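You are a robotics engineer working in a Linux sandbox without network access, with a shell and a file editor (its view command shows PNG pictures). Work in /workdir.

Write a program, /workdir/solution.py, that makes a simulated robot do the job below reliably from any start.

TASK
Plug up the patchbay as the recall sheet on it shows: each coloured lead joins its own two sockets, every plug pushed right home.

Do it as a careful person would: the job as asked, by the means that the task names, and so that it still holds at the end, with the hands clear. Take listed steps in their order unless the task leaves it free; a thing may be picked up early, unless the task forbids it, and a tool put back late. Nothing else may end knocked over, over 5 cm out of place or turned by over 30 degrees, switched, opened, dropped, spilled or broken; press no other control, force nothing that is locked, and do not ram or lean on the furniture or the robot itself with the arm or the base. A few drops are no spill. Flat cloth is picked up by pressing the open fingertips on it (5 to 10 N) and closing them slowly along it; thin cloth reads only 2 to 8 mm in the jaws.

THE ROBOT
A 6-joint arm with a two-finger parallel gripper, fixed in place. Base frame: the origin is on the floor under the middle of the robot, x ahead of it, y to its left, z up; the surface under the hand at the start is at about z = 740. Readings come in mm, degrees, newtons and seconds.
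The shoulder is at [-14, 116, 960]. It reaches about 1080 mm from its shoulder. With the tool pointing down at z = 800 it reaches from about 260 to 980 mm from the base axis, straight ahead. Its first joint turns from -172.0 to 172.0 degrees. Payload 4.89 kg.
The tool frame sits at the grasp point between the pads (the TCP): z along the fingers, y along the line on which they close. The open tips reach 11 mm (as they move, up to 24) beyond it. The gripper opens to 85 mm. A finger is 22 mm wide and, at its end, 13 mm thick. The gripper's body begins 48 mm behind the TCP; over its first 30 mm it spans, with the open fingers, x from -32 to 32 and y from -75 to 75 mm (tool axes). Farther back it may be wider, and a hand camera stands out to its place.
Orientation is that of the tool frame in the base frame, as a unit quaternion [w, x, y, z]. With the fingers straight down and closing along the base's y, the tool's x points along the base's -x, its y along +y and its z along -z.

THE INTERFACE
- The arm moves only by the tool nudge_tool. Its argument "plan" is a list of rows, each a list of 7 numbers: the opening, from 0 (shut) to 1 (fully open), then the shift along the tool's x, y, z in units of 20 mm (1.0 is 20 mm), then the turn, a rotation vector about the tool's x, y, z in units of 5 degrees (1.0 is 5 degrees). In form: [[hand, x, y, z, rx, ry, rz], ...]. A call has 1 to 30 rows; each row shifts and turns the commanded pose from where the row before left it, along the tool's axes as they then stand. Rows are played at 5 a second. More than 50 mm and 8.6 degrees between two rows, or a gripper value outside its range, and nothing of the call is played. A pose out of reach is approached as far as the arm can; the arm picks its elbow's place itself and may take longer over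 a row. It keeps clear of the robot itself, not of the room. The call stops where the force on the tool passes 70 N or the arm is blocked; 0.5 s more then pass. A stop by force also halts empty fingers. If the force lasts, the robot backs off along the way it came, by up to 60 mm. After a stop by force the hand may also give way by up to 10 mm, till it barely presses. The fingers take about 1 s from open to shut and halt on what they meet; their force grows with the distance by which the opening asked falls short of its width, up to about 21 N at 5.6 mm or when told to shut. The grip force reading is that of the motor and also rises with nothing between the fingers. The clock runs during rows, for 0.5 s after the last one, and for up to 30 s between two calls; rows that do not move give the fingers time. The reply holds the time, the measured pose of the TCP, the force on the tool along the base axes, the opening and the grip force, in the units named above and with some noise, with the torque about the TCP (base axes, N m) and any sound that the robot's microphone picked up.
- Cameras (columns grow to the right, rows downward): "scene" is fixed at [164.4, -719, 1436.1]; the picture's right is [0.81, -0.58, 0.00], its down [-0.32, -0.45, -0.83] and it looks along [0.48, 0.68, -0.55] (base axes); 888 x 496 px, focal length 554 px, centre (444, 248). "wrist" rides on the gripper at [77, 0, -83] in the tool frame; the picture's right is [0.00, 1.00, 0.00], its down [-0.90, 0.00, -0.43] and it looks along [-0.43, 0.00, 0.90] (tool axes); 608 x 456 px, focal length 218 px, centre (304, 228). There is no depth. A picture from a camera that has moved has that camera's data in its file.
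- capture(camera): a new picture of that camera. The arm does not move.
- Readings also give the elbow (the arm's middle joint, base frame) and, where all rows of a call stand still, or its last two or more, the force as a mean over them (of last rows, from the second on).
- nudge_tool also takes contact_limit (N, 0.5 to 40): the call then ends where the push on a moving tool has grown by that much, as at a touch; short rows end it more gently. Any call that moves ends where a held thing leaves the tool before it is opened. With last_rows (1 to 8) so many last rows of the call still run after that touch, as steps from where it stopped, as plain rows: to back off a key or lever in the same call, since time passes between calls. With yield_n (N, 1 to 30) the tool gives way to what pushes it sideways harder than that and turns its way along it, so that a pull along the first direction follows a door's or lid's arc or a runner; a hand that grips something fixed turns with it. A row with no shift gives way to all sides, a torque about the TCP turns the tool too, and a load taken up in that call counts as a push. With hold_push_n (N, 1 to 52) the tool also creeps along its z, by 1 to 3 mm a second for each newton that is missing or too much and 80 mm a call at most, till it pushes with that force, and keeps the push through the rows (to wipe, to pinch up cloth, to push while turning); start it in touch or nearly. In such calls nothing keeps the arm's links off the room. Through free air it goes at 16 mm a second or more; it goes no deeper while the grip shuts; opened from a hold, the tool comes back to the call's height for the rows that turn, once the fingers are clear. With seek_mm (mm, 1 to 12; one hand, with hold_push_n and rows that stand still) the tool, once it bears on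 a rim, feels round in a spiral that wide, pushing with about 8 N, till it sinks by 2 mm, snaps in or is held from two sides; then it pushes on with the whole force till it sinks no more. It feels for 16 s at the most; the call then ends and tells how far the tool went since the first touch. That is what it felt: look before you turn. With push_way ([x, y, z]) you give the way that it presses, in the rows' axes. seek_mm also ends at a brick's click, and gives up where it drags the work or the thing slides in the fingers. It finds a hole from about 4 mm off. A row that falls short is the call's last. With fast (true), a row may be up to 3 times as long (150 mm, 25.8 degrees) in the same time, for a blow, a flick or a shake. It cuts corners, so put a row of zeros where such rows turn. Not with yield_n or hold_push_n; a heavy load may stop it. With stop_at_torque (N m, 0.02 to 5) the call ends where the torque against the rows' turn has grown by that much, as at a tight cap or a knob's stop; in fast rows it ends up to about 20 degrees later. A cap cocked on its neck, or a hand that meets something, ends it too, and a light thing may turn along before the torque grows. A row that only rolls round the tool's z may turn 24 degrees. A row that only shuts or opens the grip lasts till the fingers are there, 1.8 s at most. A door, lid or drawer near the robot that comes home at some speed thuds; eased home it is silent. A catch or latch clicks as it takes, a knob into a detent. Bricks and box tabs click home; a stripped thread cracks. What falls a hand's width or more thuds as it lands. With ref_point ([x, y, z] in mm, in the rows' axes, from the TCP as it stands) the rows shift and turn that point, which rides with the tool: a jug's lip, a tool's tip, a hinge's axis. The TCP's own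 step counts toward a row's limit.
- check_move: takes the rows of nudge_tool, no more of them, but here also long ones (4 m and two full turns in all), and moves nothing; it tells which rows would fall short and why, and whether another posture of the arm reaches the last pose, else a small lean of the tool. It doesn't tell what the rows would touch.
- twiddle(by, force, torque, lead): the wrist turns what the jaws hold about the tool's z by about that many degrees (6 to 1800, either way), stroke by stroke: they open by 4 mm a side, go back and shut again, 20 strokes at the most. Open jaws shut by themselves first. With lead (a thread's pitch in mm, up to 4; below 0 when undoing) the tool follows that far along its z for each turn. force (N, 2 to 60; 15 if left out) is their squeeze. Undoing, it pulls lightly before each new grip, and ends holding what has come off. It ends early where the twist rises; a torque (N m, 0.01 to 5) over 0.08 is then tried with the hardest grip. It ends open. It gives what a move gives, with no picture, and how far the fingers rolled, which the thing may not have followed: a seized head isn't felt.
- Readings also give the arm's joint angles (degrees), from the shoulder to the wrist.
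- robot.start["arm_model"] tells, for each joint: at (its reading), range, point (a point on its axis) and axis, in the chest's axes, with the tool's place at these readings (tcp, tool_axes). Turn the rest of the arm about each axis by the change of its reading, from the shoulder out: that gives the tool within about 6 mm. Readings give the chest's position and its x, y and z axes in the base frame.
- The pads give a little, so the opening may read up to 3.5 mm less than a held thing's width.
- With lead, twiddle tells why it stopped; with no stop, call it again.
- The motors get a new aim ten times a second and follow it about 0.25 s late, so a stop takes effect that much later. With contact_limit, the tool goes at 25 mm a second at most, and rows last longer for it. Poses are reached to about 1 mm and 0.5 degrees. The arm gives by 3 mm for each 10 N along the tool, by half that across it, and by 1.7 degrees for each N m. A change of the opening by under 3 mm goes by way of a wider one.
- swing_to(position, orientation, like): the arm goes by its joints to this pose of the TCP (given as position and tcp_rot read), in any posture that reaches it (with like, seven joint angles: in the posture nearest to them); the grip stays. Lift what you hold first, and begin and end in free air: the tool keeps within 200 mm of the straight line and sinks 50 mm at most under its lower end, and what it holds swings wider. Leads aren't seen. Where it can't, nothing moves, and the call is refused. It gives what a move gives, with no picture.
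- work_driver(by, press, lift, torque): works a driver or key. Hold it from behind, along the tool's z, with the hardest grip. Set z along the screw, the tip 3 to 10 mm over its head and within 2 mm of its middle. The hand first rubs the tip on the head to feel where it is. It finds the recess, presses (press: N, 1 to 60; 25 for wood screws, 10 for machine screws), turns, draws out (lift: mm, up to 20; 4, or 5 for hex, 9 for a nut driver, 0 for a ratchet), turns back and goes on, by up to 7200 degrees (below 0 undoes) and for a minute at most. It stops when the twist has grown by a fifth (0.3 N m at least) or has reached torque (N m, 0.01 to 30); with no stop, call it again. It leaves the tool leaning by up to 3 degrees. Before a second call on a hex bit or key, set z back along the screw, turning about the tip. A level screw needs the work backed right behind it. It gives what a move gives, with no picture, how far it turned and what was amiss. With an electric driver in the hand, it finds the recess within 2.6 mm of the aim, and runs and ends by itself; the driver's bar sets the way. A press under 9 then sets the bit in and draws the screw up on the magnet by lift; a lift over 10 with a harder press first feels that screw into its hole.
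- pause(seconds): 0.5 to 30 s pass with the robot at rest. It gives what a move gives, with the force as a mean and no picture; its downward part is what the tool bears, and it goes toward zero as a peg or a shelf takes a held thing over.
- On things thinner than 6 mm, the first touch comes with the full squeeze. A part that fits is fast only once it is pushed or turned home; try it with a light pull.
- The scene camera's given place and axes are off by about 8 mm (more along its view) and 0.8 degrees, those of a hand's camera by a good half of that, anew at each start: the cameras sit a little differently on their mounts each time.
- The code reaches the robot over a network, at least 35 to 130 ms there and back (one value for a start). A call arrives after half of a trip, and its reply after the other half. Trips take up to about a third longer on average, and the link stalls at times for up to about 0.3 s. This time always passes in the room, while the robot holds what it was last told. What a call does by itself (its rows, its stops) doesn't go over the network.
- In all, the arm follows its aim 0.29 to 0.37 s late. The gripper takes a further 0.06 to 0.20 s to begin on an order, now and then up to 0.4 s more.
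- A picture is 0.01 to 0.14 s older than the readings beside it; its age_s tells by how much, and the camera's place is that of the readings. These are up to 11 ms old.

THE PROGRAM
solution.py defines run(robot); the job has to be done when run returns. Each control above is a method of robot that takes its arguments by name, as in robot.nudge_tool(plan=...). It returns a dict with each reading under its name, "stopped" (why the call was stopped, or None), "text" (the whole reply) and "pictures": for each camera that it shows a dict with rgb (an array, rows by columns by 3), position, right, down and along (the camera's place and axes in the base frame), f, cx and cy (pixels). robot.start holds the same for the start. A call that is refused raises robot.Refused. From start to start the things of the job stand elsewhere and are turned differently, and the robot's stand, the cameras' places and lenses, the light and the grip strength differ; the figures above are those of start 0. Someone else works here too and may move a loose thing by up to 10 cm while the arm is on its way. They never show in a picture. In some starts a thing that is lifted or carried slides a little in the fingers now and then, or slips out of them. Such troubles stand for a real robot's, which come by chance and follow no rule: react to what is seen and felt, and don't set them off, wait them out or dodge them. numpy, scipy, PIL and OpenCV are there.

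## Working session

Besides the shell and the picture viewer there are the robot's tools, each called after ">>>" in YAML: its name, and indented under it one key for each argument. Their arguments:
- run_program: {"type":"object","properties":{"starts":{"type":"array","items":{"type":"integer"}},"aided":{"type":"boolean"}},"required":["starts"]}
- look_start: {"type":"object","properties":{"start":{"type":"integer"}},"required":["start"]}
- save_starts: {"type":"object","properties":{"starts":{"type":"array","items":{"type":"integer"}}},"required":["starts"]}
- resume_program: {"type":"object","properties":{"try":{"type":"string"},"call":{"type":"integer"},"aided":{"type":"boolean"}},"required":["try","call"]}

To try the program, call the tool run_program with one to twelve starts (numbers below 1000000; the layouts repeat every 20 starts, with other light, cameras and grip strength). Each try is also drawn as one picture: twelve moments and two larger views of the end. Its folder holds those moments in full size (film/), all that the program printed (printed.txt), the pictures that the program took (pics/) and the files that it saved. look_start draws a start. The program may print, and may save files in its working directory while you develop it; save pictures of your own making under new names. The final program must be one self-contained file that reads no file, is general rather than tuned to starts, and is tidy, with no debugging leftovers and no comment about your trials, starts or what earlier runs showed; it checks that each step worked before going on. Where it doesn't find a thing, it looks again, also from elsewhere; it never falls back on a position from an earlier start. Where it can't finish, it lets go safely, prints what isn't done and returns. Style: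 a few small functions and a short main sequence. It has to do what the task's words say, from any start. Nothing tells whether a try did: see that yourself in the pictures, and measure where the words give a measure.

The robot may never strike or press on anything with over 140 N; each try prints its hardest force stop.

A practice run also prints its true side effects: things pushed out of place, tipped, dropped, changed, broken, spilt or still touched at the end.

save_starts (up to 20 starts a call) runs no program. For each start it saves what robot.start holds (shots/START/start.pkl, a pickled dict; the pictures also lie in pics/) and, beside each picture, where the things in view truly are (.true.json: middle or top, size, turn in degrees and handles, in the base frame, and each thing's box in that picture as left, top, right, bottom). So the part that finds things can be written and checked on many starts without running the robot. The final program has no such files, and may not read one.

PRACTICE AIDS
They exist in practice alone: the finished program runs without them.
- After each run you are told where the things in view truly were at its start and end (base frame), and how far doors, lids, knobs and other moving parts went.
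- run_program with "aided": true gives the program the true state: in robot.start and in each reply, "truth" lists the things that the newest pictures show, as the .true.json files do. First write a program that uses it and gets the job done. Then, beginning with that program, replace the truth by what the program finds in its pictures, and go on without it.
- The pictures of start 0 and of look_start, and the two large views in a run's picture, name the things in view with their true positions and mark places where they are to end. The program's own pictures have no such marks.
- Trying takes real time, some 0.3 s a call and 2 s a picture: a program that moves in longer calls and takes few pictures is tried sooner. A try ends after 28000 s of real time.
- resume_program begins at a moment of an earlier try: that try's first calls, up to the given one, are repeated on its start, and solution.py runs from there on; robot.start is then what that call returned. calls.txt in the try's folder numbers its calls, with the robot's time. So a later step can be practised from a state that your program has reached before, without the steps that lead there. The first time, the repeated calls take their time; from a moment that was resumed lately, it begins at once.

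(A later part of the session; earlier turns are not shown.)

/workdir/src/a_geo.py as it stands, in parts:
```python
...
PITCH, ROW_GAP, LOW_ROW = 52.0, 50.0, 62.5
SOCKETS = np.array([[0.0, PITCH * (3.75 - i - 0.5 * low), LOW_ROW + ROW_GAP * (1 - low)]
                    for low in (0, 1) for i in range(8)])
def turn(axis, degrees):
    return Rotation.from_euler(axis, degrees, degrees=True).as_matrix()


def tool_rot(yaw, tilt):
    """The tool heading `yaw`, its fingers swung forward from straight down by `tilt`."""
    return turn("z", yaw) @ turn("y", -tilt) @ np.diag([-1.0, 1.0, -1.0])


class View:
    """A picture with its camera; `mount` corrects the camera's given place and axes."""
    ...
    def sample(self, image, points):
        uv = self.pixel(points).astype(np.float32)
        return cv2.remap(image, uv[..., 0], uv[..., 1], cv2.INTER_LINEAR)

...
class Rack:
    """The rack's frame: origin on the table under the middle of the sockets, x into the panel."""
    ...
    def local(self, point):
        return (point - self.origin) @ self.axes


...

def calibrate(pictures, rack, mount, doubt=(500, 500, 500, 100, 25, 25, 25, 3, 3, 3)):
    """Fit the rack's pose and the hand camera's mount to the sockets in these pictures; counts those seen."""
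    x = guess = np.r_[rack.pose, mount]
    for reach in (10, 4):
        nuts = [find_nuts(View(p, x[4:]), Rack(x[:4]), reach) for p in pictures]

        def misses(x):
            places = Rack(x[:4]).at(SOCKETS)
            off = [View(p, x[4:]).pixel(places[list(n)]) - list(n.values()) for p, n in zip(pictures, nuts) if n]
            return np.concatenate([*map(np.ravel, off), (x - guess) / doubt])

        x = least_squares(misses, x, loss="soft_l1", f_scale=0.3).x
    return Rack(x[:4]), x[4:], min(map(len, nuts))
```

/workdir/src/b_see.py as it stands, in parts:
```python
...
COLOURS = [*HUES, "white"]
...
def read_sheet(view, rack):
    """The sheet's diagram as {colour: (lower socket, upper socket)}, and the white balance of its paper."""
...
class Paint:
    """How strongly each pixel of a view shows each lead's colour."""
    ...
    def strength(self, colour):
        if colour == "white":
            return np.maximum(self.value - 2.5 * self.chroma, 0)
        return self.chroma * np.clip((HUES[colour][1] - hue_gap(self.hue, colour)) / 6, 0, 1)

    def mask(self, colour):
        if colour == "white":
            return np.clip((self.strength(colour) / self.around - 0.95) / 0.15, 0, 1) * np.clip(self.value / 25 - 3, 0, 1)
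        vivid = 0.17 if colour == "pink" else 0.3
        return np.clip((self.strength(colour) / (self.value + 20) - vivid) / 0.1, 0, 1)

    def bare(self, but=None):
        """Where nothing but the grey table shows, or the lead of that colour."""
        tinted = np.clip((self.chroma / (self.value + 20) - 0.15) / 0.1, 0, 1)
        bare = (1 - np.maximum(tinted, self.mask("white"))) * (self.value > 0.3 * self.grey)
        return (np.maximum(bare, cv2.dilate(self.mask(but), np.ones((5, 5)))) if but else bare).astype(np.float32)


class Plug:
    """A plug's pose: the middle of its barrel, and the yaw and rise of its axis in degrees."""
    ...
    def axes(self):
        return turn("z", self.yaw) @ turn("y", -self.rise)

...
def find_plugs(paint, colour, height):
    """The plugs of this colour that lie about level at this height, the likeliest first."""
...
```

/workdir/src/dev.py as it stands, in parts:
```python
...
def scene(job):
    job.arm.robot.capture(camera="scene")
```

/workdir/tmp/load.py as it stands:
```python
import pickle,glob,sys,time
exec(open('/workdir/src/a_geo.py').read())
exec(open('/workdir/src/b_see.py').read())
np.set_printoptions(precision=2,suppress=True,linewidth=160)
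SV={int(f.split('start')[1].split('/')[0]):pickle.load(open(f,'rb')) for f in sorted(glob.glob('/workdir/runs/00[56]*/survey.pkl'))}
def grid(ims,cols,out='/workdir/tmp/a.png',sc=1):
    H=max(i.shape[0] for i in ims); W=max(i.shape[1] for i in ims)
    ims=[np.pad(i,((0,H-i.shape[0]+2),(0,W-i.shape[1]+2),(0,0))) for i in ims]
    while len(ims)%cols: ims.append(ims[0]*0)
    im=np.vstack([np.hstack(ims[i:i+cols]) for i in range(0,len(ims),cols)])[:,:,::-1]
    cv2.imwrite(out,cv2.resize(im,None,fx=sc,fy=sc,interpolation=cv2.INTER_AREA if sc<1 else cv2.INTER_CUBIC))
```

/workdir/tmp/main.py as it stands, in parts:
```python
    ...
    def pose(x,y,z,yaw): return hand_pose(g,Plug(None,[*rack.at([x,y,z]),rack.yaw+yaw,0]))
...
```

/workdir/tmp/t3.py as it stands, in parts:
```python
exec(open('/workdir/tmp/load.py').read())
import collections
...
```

View /workdir/runs/007_start0/film/11_767s.png

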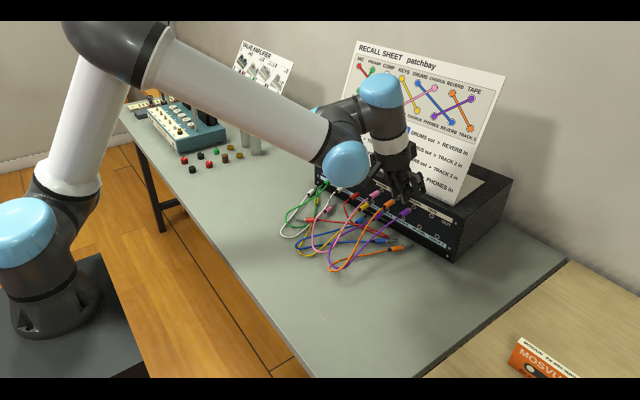

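```bash
cd /workdir; cat mont.py; python3 - <<'E'
import cv2,numpy as np
ims=[cv2.imread('runs/010_start0/%s.png'%n)[150:496,200:760] for n in ['l0','l1','l3','l4','l6','l7']]
cv2.imwrite('tmp/a.png',np.vstack([np.hstack(ims[:3]),np.hstack(ims[3:])]))
E
grep -E "\] [hl][0-9]" runs/010_start0/log.txt
```

```text
import sys, cv2, numpy as np, pickle
# mont.py out cols scale files...
out, cols, sc = sys.argv[1], int(sys.argv[2]), float(sys.argv[3])
ims=[]
for f in sys.argv[4:]:
    im=cv2.imread(f)
    im=cv2.resize(im,None,fx=sc,fy=sc,interpolation=cv2.INTER_CUBIC if sc>1 else cv2.INTER_AREA)
    cv2.putText(im,f.split('/')[-1][:-4],(5,18),0,0.6,(0,255,255),2)
    ims.append(im)
H=max(i.shape[0] for i in ims); W=max(i.shape[1] for i in ims)
ims=[np.pad(i,((0,H-i.shape[0]),(0,W-i.shape[1]),(0,0))) for i in ims]
while len(ims)%cols: ims.append(ims[0]*0)
cv2.imwrite(out,np.vstack([np.hstack(ims[i:i+cols]) for i in range(0,len(ims),cols)]))
[70 122 215] h0 [-105.8  -41.4  478.7] [(array([-180.,  -28.,   44.]), 80.0, 3), (array([-88., -41., 459.]), -89.0, 91)]
[72 127 233] l0 [-60.9 -99.8 131.2] [(array([-177.,   -9.,    8.]), -19.0, 83), (array([ -43., -100.,  111.]), -89.0, 91)]
[75 133 243] h1 [-106.4   19.9  479.8] [(array([-187.,   17.,   39.]), 83.0, 2), (array([-88.,  20., 460.]), -89.0, 94)]
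[77 138 255] l1 [ -61.1 -103.3  131.6] [(array([-199.,   -8.,    8.]), -6.0, 81), (array([ -43., -103.,  112.]), -89.0, 94)]
[80 144 266] h2 [-105.   -36.1  480.3] [(array([-158.,    8.,   40.]), 36.0, 4), (array([-92., -48., 461.]), -134.0, 94)]
[82 149 276] l2 [ -59.3 -101.2  133.6] [(array([-171.,   -7.,    7.]), -39.0, 88), (array([ -41., -101.,  114.]), -89.0, 94)]
[85 156 288] h3 [-225.4   49.8  480.3] [(array([-291.,   66.,   40.]), 79.0, 6), (array([-208.,   50.,  461.]), -89.0, 94)]
[87 161 299] l3 [ -62.5 -101.5  130.3] [(array([-296.,   33.,    8.]), 23.0, 91), (array([ -44., -101.,  111.]), -89.0, 94)]
[90 168 310] h4 [-106.  -250.7  479.9] [(array([-191., -243.,   39.]), 80.0, 2), (array([ -88., -251.,  460.]), -89.0, 94)]
[92 173 320] l4 [-59.1 -98.9 132.6] [(array([-185., -227.,    8.]), 176.0, 90), (array([-41., -99., 113.]), -89.0, 94)]
[95 180 332] h5 [-100.6 -244.7  479.2] [(array([-114., -144.,   39.]), -8.0, 4), (array([-100., -262.,  460.]), -179.0, 95)]
[97 185 341] l5 [-61.5 -99.9 131.2] [(array([-131., -121.,    7.]), -133.0, 90), (array([ -44., -100.,  112.]), -89.0, 94)]
[100 192 351] h6 [-105.4 -319.   479.6] [(array([-175., -293.,   39.]), 78.0, 6), (array([ -87., -319.,  460.]), -89.0, 95)]
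[102 198 360] l6 [ -62.1 -100.3  131.5] [(array([-211., -287.,   12.]), 162.0, 93), (array([ -44., -100.,  112.]), -89.0, 95)]
[105 205 373] h7 [-98.8 -92.5 481.1] [(array([-139.,  -62.,   42.]), -14.0, 17), (array([ -99., -110.,  462.]), -179.0, 95)]
[107 210 383] l7 [-61.1 -99.4 132.4] [(array([-91., -64.,   7.]), -91.0, 90), (array([-43., -99., 113.]), -89.0, 94)]
```

View /workdir/tmp/a.png

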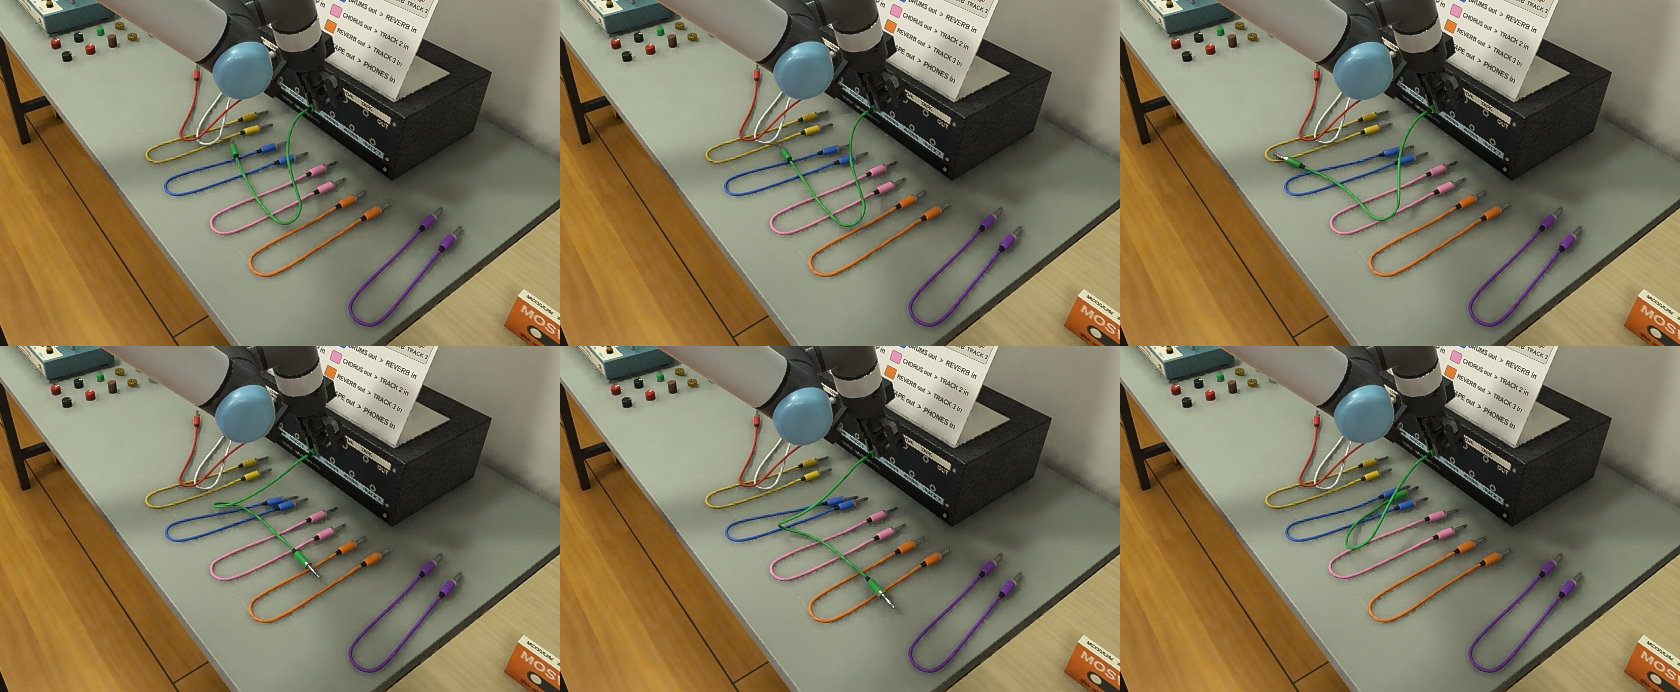

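```bash
cd /workdir; python3 - <<'E'
exec(open('tmp/load.py').read())
print(SV[22].keys() if hasattr(SV[22],'keys') else [type(a) for a in SV[22]])
import pickle
ims=[]
for s in range(20):
    st=pickle.load(open('shots/%d/start.pkl'%s,'rb'))
    p=st['pictures']['scene']; v=View(p)
    T=[t for t in st.get('truth',[])]
    import json,glob
    T=json.load(open(glob.glob('shots/%d/pics/*scene.true.json'%s)[0]))
    T=T if isinstance(T,list) else T.get('things',T)
    c=np.mean([t['centre'] for t in T if 'plug' in t['name']],0)
    x,y=np.meshgrid(np.arange(130,-330,-2.),np.arange(400,-650,-2.),indexing='ij')
    im=v.sample(p['rgb'],np.stack([x+c[0],y+c[1],0*x+745],-1))
    im=np.ascontiguousarray(im); cv2.putText(im,str(s),(5,20),0,0.7,(255,255,0),2); ims.append(im)
grid(ims,3)
E
grep -E "push|enter" runs/007_start0/log.txt | cut -c1-90
```

```text
dict_keys(['far', 'sheet', 'cal0', 'cal1', 'cal2', 'cal3', 'rack', 'mount', 'top0', 'top1', 'top2', 'top3', 'low0', 'low1', 'low2'])
[29 52] enter True [-20.5   0.5   0. ] [-3.6  5.2  0.2]
[30 56] push [-0.8  0.3  0.3] [ 0.7  2.9 -0.6] snap stopped in row 18: the force on the to
[54 92] enter True [-20.3  -0.8   1. ] [-5.2 -2.7  0.2]
[55 96] push [-2.   0.   0.9] [-4.  -4.2  1.1] snap stopped in row 18: the force on the to
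[110 181] enter True [-22.   -1.7   0.5] [-1.3 -4.7  0.5]
[111 186] push [ 0.7 -1.3  0.1] [-17.1  -3.6   1.4] snap None
[134 223] enter True [-19.7   0.5  -0.4] [-3.9  4.1  1.3]
[135 228] push [ 0.4  0.6 -0.2] [-16.9   2.7   4.1] snap None
[177 289] enter False [-38.3   2.6  -8.2] [-15.1   4.9 -15.3]
[205 330] enter True [-21.    0.3   1. ] [-3.  -1.8 -1.2]
[206 334] push [-8.5 -0.6 -0.8] [ 2.2 -3.3 -1. ] None stopped in row 14: the force on the 
[233 373] enter False [-34.8   1.2   2.5] [-4.9  4.1  4.6]
[256 409] enter False [-33.6   2.8   1.6] [-5.5  6.   5.3]
[320 514] enter True [-20.7   0.3  -0.2] [-0.1  0.   0.4]
[321 519] push [ 6.1 -0.6 -0.2] [ 0.1 -0.3  0.1] None None
[345 554] enter True [-20.2   0.9  -0.3] [-0.4  1.2 -1.3]
[346 559] push [ 6.3  1.5 -0.8] [-2.7 -0.6  0.1] None None
[366 594] enter True [-20.    0.6   0.3] [ 0.1 -0.9 -0.1]
[367 598] push [-5.3  1.7 -1.2] [ 0.6 -0.8 -1.1] None stopped in row 15: the force on the 
[394 638] enter True [-20.   -0.5   0.1] [-1.3 -0.1  1. ]
[395 642] push [-0.  -1.9 -0.1] [ 1.3 -1.3 -1.3] None stopped in row 19: the force on the 
[419 680] enter True [-19.5   0.7  -0.3] [ 0.2 -0.1  0.5]
[420 684] push [ 4.7  1.  -0.6] [-2.3  3.   0.8] None None
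[443 721] enter True [-20.6   0.7   0.1] [ 1.1  0.5 -0.1]
[444 725] push [-1.3  0.7  0.2] [ 3.5  0.9 -0.9] None stopped in row 17: the force on the 
[466 758] enter True [-19.2  -0.2   0. ] [-0.4 -0.9  0.1]
[467 762] push [2.8 0.7 0.3] [-14.1   3.3   2. ] None None
```

View /workdir/tmp/a.png

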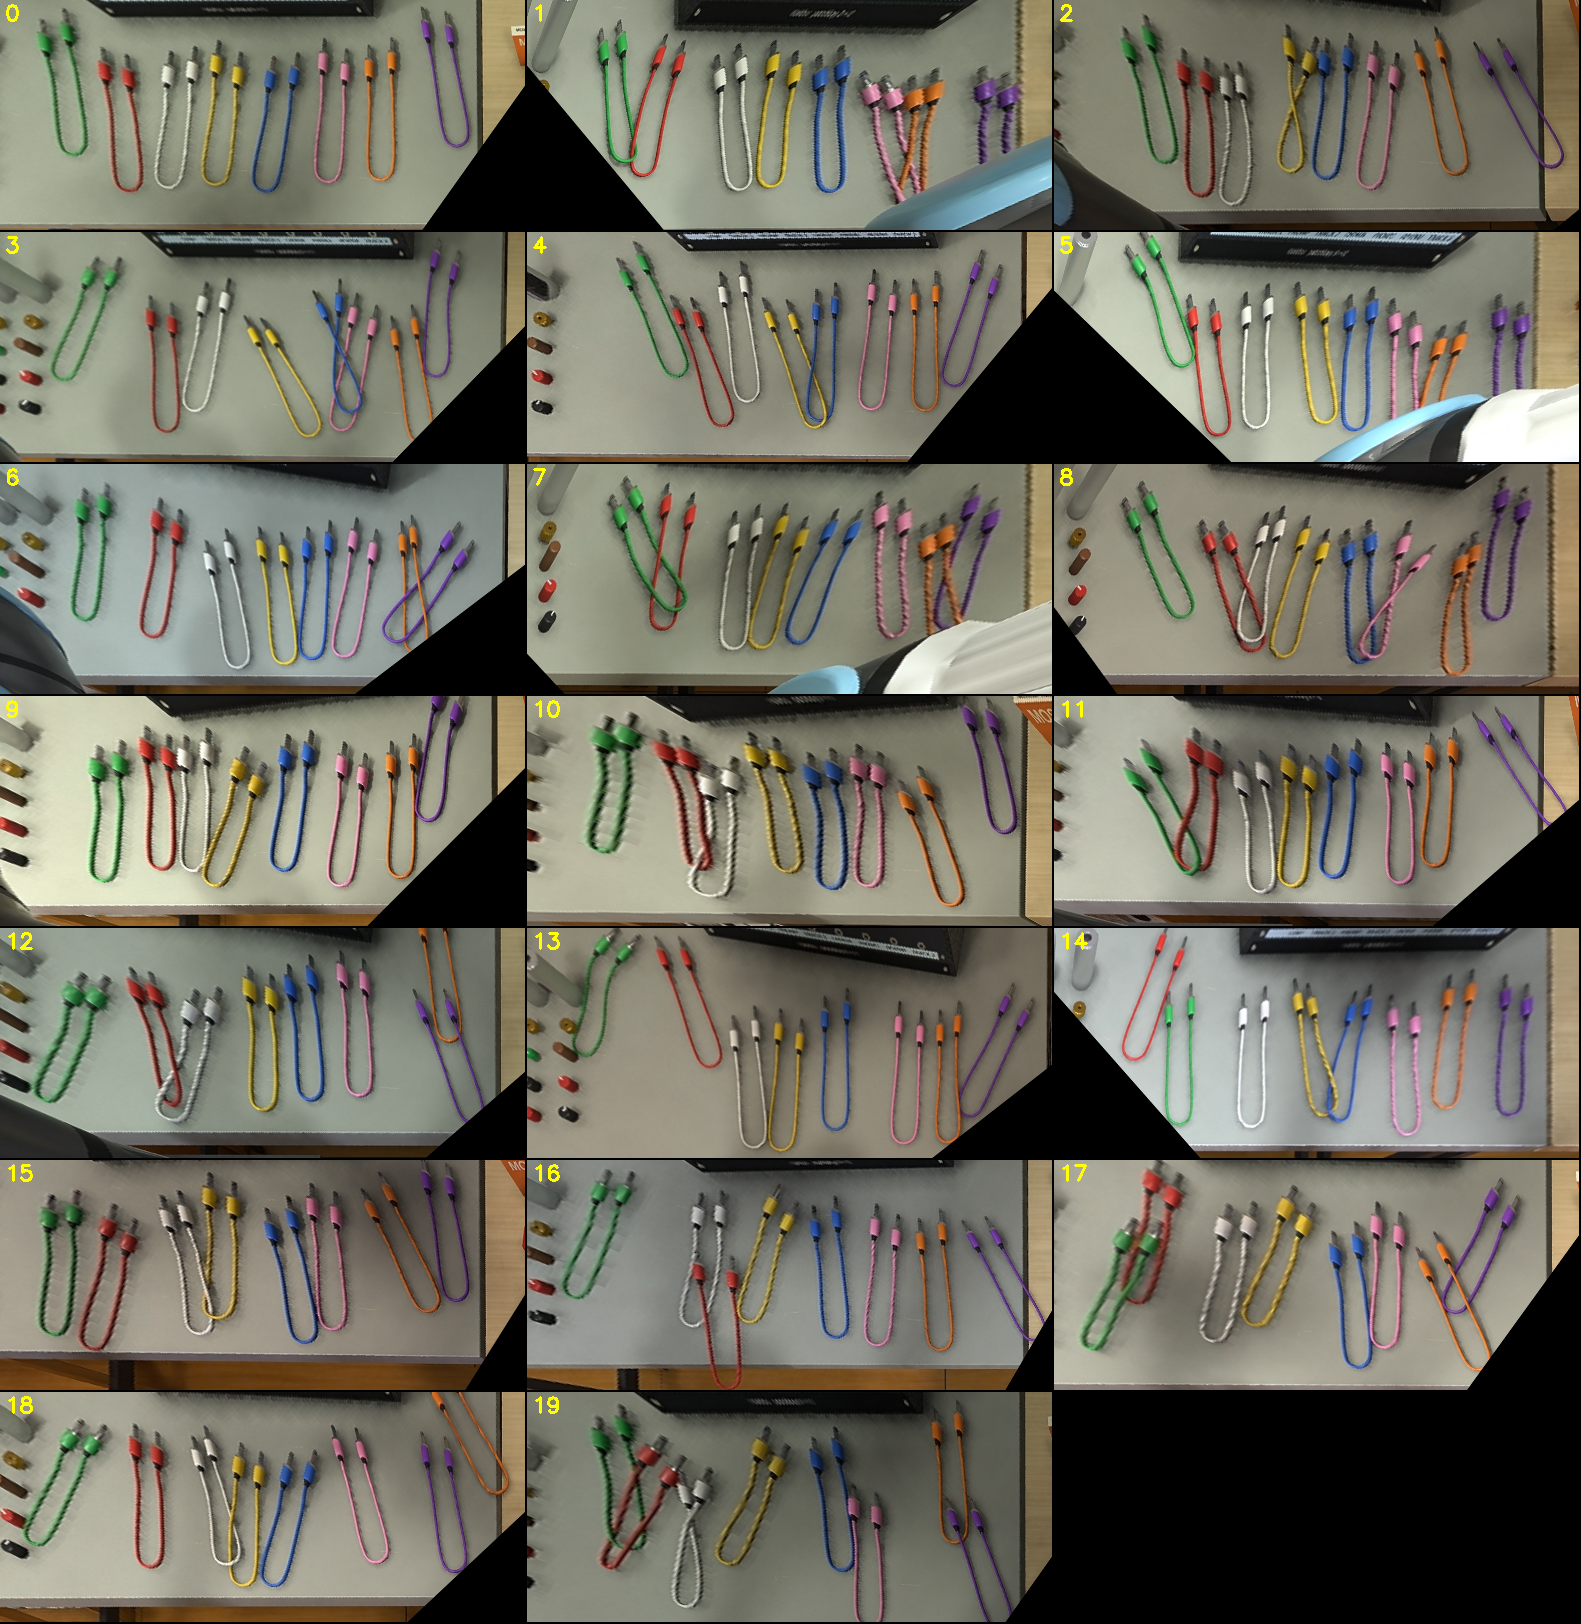

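```bash
cd /workdir; cp -r src src_old1; python3 - <<'E'
import re
s=open('src/b_see.py').read()
s=s.replace('''        bare = (1 - np.maximum(tinted, self.mask("white"))) * (self.value > 0.3 * self.grey)
        return (np.maximum(bare, cv2.dilate(self.mask(but), np.ones((5, 5)))) if but else bare).astype(np.float32)
''','''        bare = (1 - np.maximum(tinted, self.cable("white"))) * (self.value > 0.3 * self.grey)
        return (np.maximum(bare, cv2.dilate(self.cable(but), np.ones((5, 5)))) if but else bare).astype(np.float32)
''')
s=s.replace('''    def mask(self, colour):
        if colour == "white":
            return np.clip((self.strength(colour) / self.around - 0.95) / 0.15, 0, 1) * np.clip(self.value / 25 - 3, 0, 1)
''','''    def mask(self, colour, white=0.95):
        if colour == "white":
            return np.clip((self.strength(colour) / self.around - white) / 0.15, 0, 1) * np.clip(self.value / 25 - 3, 0, 1)
''')
s=s.replace('''    def bare(self, but=None):''','''    def cable(self, colour):
        return self.mask(colour, white=1.08)

    def bare(self, but=None):''')
s+='''

def patch_of(xs, ys):
    """The points of a level grid, as offsets."""
    return np.array([(x, y, 0) for x in xs for y in ys], float)


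def find_cable(paint, colour, height):
    """Places where this lead lies with bare table on both sides: the points, their yaws and how clear they are."""
    view, mask, bare = paint.view, paint.cable(colour), paint.bare()
    ground = np.array([*view.eye[:2], height]) + patch_of(range(-80, 250, 2), range(-250, 250, 2)) @ turn("z", view.yaw).T
    points = ground[view.sample(mask, ground.reshape(-1, 250, 3)).ravel() > 0.6]
    points = np.r_[ground[:1], points[::len(points) // 3000 + 1]]
    line, pads = patch_of(range(-12, 13, 4), [0]), patch_of((-10, 0, 10), (-21, -16, -11, -6, 6, 11, 16, 21))
    yaws = np.arange(-90, 90, 10)
    scores = np.array([view.sample(mask, points[:, None] + line @ turn("z", yaw).T).mean(1)
                       * view.sample(bare, points[:, None] + pads @ turn("z", yaw).T).mean(1) ** 2 for yaw in yaws])
    return points, yaws[scores.argmax(0)], scores.max(0)
'''
open('src/b_see.py','w').write(s)
E
cat > src/c_arm.py <<'E'


TILT, ROLL, OPEN = 20.0, 38.0, 22.0
# Where a plug sits in the hand, in level axes at the TCP, and the corners of the hand in its own axes.
GRIP = Plug(None, [5.0, 0, -20.5, 0, 0])
HAND = np.array([(x, side * y, z) for side in (-1, 1) for x, y, z in [
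    (-11, 25, 22), (11, 25, 22), (-18, 50, -25), (18, 50, -25), (-32, 45, -48), (32, 45, -48), (100, 45, -75)]])


def hand_pose(grip, plug, roll=0.0):
    """The TCP's pose that puts a plug, held as in `grip`, at the pose of `plug`, the hand leaning right by `roll`."""
    level = plug.axes() @ turn("x", roll) @ grip.axes().T
    return plug.middle - level @ grip.middle, level @ tool_rot(0, TILT)


class Arm:
    """The arm's latest readings, and straight moves of the TCP in the base frame."""

    def __init__(self, robot):
        self.robot, self.opening, self.snaps = robot, 85.0, 0
        self.note(robot.start)
        picture, level = robot.start["pictures"]["wrist"], tool_rot(0, TILT) @ self.rot.T
        self.camera = {k: level @ picture[k] for k in ("right", "down", "along")}
        self.camera["position"] = level @ (picture["position"] - self.pos)

    def note(self, reply):
        w, x, y, z = reply["tcp_rot"]
        self.pos, self.rot = np.array(reply["position"]), Rotation.from_quat([x, y, z, w]).as_matrix()
        self.force, self.width = np.array(reply["ft_force"]), reply["grip_width"]
        self.snaps += "snap" in str(reply.get("heard"))
        return reply

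    def play(self, rows, **options):
        """Play rows; False if the robot stopped them."""
        return not any(self.note(self.robot.nudge_tool(plan=rows[i:i + 30], **options))["stopped"]
                       for i in range(0, len(rows), 30))

    def follow(self, poses, step=30.0, still=0, **options):
        """Go straight from pose to pose in rows of at most `step` mm."""
        rows, pos, rot = [], self.pos, self.rot
        for next_pos, next_rot in poses:
            twist = Rotation.from_matrix(rot.T @ next_rot).as_rotvec(degrees=True)
            shift = rot.T @ (next_pos - pos)
            count = int(np.ceil(max(np.linalg.norm(shift) / step, np.linalg.norm(twist) / 8, 1)))
            for i in range(count):
                along = Rotation.from_rotvec(-twist * i / count, degrees=True).apply(shift)
                rows.append([self.opening / 85, *(along / count / 20).tolist(), *(twist / count / 5).tolist()])
            pos, rot = next_pos, next_rot
        return self.play(rows + [[self.opening / 85, 0, 0, 0, 0, 0, 0]] * still, **options)

    def move(self, pos, rot=None, **options):
        return self.follow([(pos, self.rot if rot is None else rot)], **options)

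    def settle(self, pos, rot):
        """Go to a pose and correct what the readings still show amiss."""
        for _ in range(4):
            self.move(pos, rot, step=10, still=1)
            if np.linalg.norm(self.pos - pos) < 0.6:
                break

    def relax(self):
        """Give way to the force on the tool."""
        if np.linalg.norm(self.force) > 3:
            self.move(self.pos + 0.15 * self.force, still=1)

    def grip(self, opening):
        self.opening = opening
        self.follow([], still=2)

    def picture(self):
        return self.robot.capture(camera="wrist")["pictures"]["wrist"]
E
cat > src/d_plan.py <<'E'


# How far from the panel the loops of plugged leads reach, in mm.
LOOPS = 255


def lean_for(socket, taken):
    """How far the hand must lean to reach a socket past the plugs that are in; None if it can't."""
    steps = {round((SOCKETS[socket, 1] - SOCKETS[s, 1]) / (PITCH / 2)) for s in taken}
    if socket < 8 or not steps & {-1, 1}:
        return 0.0
    return next((way * ROLL for way in (1, -1) if not steps & {way, 2 * way, 3 * way}), None)


def covered(place, patch, taken, margin):
    """Whether a place on the table lies under a lead that hangs from the taken sockets."""
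    spans = ([SOCKETS[s, 1] for s in ends if s in taken] for ends in patch.values())
    return place[0] > -LOOPS and any(ys and min(ys) - margin < place[1] < max(ys) + margin for ys in spans)


def plan(patch, places, taken, given_up):
    """The steps (colour, socket, lean) that leave the fewest leads half plugged or buried under others."""
    @cache
    def best(taken):
        half = {c for c, (lower, upper) in patch.items() if (lower in taken) != (upper in taken)}
        options = [(1000 * (16 - len(taken)), ())]
        for colour, ends in patch.items():
            socket = next((s for s in ends if s not in taken and s not in given_up), None)
            if socket is not None and (lean := lean_for(socket, taken)) is not None:
                cost, steps = best(taken | {socket})
                cost += 20 * len(half - {colour}) + 10 * bool(lean)
                if colour not in half:
                    cost += sum(20 * covered(places[colour], patch, taken, margin) for margin in (-10, 15, 40))
                    cost += 40 * covered(SOCKETS[socket], patch, taken, 0)
                options.append((cost, ((colour, socket, lean), *steps)))
        return min(options)

    return best(frozenset(taken))[1]
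E
cat > tmp/t_plan.py <<'E'
exec(open('/workdir/tmp/load.py').read())
exec(open('/workdir/src/c_arm.py').read()); exec(open('/workdir/src/d_plan.py').read())
patch=dict(green=(8,1),red=(10,0),white=(9,2),yellow=(12,3),blue=(14,4),pink=(11,5),orange=(15,6),purple=(13,7))
PL={}
for s,sv in SV.items():
    rack=Rack(sv['rack']) if not hasattr(sv['rack'],'pose') else sv['rack']; mount=sv['mount']
    _,bal=read_sheet(View(sv['sheet'],mount),rack)
    t=time.time()
    paints=[Paint(View(sv['top%d'%i],mount),bal) for i in range(4)]
    places={}
    for c in COLOURS:
        f=sorted([p for pt in paints for p in find_plugs(pt,c,rack.table+7) if p.score>0.7],key=lambda p:-p.score)
        places[c]=np.median([rack.local(p.middle)[:2] for p in f],0)
    PL[s]=places
    t1=time.time()
    st=plan(patch,places,set(),set())
    taken=set(); out=[]
    for c,so,l in st:
        cov=sum(covered(places[c],patch,taken,m) for m in (-10,15,40)) if so>=8 else 0
        out.append((c[0].upper() if c!='purple' else 'V')+('v' if so>=8 else '^')+('r' if l else '')+'*'*cov); taken.add(so)
    print(s,rack.pose.round(),[int(places[c][1]) for c in patch],' '.join(out),round(t1-t,1),round(time.time()-t1,1))
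print([rack.local(p.view.eye).round() for p in paints])
pickle.dump(PL,open('/workdir/tmp/places.pkl','wb'))
E
python3 tmp/t_plan.py
```

```text
Traceback (most recent call last):
  File "/workdir/tmp/t_plan.py", line 7, in <module>
    _,bal=read_sheet(View(sv['sheet'],mount),rack)
                     ~~~~^^^^^^^^^^^^^^^^^^^
  File "<string>", line 30, in __init__
KeyError: 'rgb'
```

```bash
cd /workdir; python3 - <<'E'
exec(open('/workdir/tmp/load.py').read())
sv=SV[22]
print(sv['sheet'].keys(), type(sv['rack']), sv['rack'], sv['top0'].keys())
E
```

```text
dict_keys(['pic', 'truth', 'pos', 'rot']) <class 'numpy.ndarray'> [ 669.02 -110.23  739.11   -7.33] dict_keys(['pic', 'truth', 'pos', 'rot'])
```

```bash
cd /workdir; sed -i "s/sv\['sheet'\]/sv['sheet']['pic']/; s/sv\['top%d'%i\]/sv['top%d'%i]['pic']/" tmp/t_plan.py; python3 tmp/t_plan.py
```

```text
9 [ 661. -108.  740.    7.] [389, 287, 234, 114, 12, -78, -196, -296] Wv W^ Gv G^ Rvr R^ Pv Yv*** P^ Y^ Vvr Bv*** B^ V^ Ovr* O^ 4.5 0.9
21 [ 702. -109.  739.   -1.] [377, 268, 147, 43, -51, -151, -214, -375] Wv W^ Gv G^ Rvr R^ Pv Yv* P^ Y^ Vvr Bv*** B^ V^ Ovr O^ 4.4 0.9
22 [ 669. -110.  739.   -7.] [324, 188, 130, 13, -59, -154, -243, -376] Wv W^ Gv G^ Rvr* R^ Yv Pv P^ Y^ Vvr Bv** B^ V^ Ovr O^ 4.9 0.9
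23 [ 666. -213.  740.   -0.] [393, 260, 156, 49, -86, -150, -218, -313] Wv W^ Gv G^ Rvr R^ Pv Yv* P^ Y^ Vvr Bv** B^ V^ Ovr O^ 4.5 0.9
24 [ 876. -175.  739.    1.] [356, 250, 161, 64, -5, -135, -200, -340] Wv W^ Gv G^ Rvr R^ Pv Yv** P^ Y^ Vvr Bv*** B^ V^ Ovr* O^ 4.7 0.9
26 [728. -61. 739.  -9.] [336, 180, 60, -43, -131, -201, -311, -404] Wv W^ Gv G^ Rvr** R^ Pv Yv P^ Y^ Vvr Bv B^ V^ Ovr O^ 4.5 0.9
27 [ 766. -160.  739.   -2.] [306, 187, 77, -12, -108, -185, -297, -380] Wv W^ Gv G^ Rvr* R^ Yv Pv P^ Y^ Vvr Bv* B^ V^ Ovr O^ 4.7 1.0
32 [670.  -3. 740.  -9.] [296, 175, 62, -48, -126, -205, -369, -403] Wv W^ Gv G^ Rvr** R^ Pv Yv P^ Y^ Vvr Bv* B^ V^ Ovr O^ 4.5 0.9
34 [697. -62. 740.   1.] [373, 391, 207, 120, -2, -77, -190, -305] Wv W^ Gv G^ Rvr R^ Pv Yv*** P^ Y^ Vvr Bv*** B^ V^ Ovr* O^ 5.4 0.9
36 [ 649. -208.  739.    1.] [413, 231, 240, 101, 7, -109, -181, -310] Wv W^ Gv G^ Rvr R^ Pv Yv*** P^ Y^ Vvr Bv*** B^ V^ Ovr** O^ 4.3 0.9
37 [ 748. -222.  739.   -1.] [344, 298, 162, 54, -45, -123, -214, -337] Wv W^ Gv G^ Rvr R^ Pv Yv** P^ Y^ Vvr Bv*** B^ V^ Ovr O^ 4.2 0.8
39 [737. -59. 740.   1.] [346, 258, 179, 49, -62, -116, -298, -331] Wv W^ Gv G^ Rvr R^ Pv Yv* P^ Y^ Vvr Bv** B^ V^ Ovr O^ 4.7 1.0
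[array([-199.,  327.,  285.]), array([-198.,  108.,  280.]), array([-194., -112.,  285.]), array([-201., -335.,  280.])]
```

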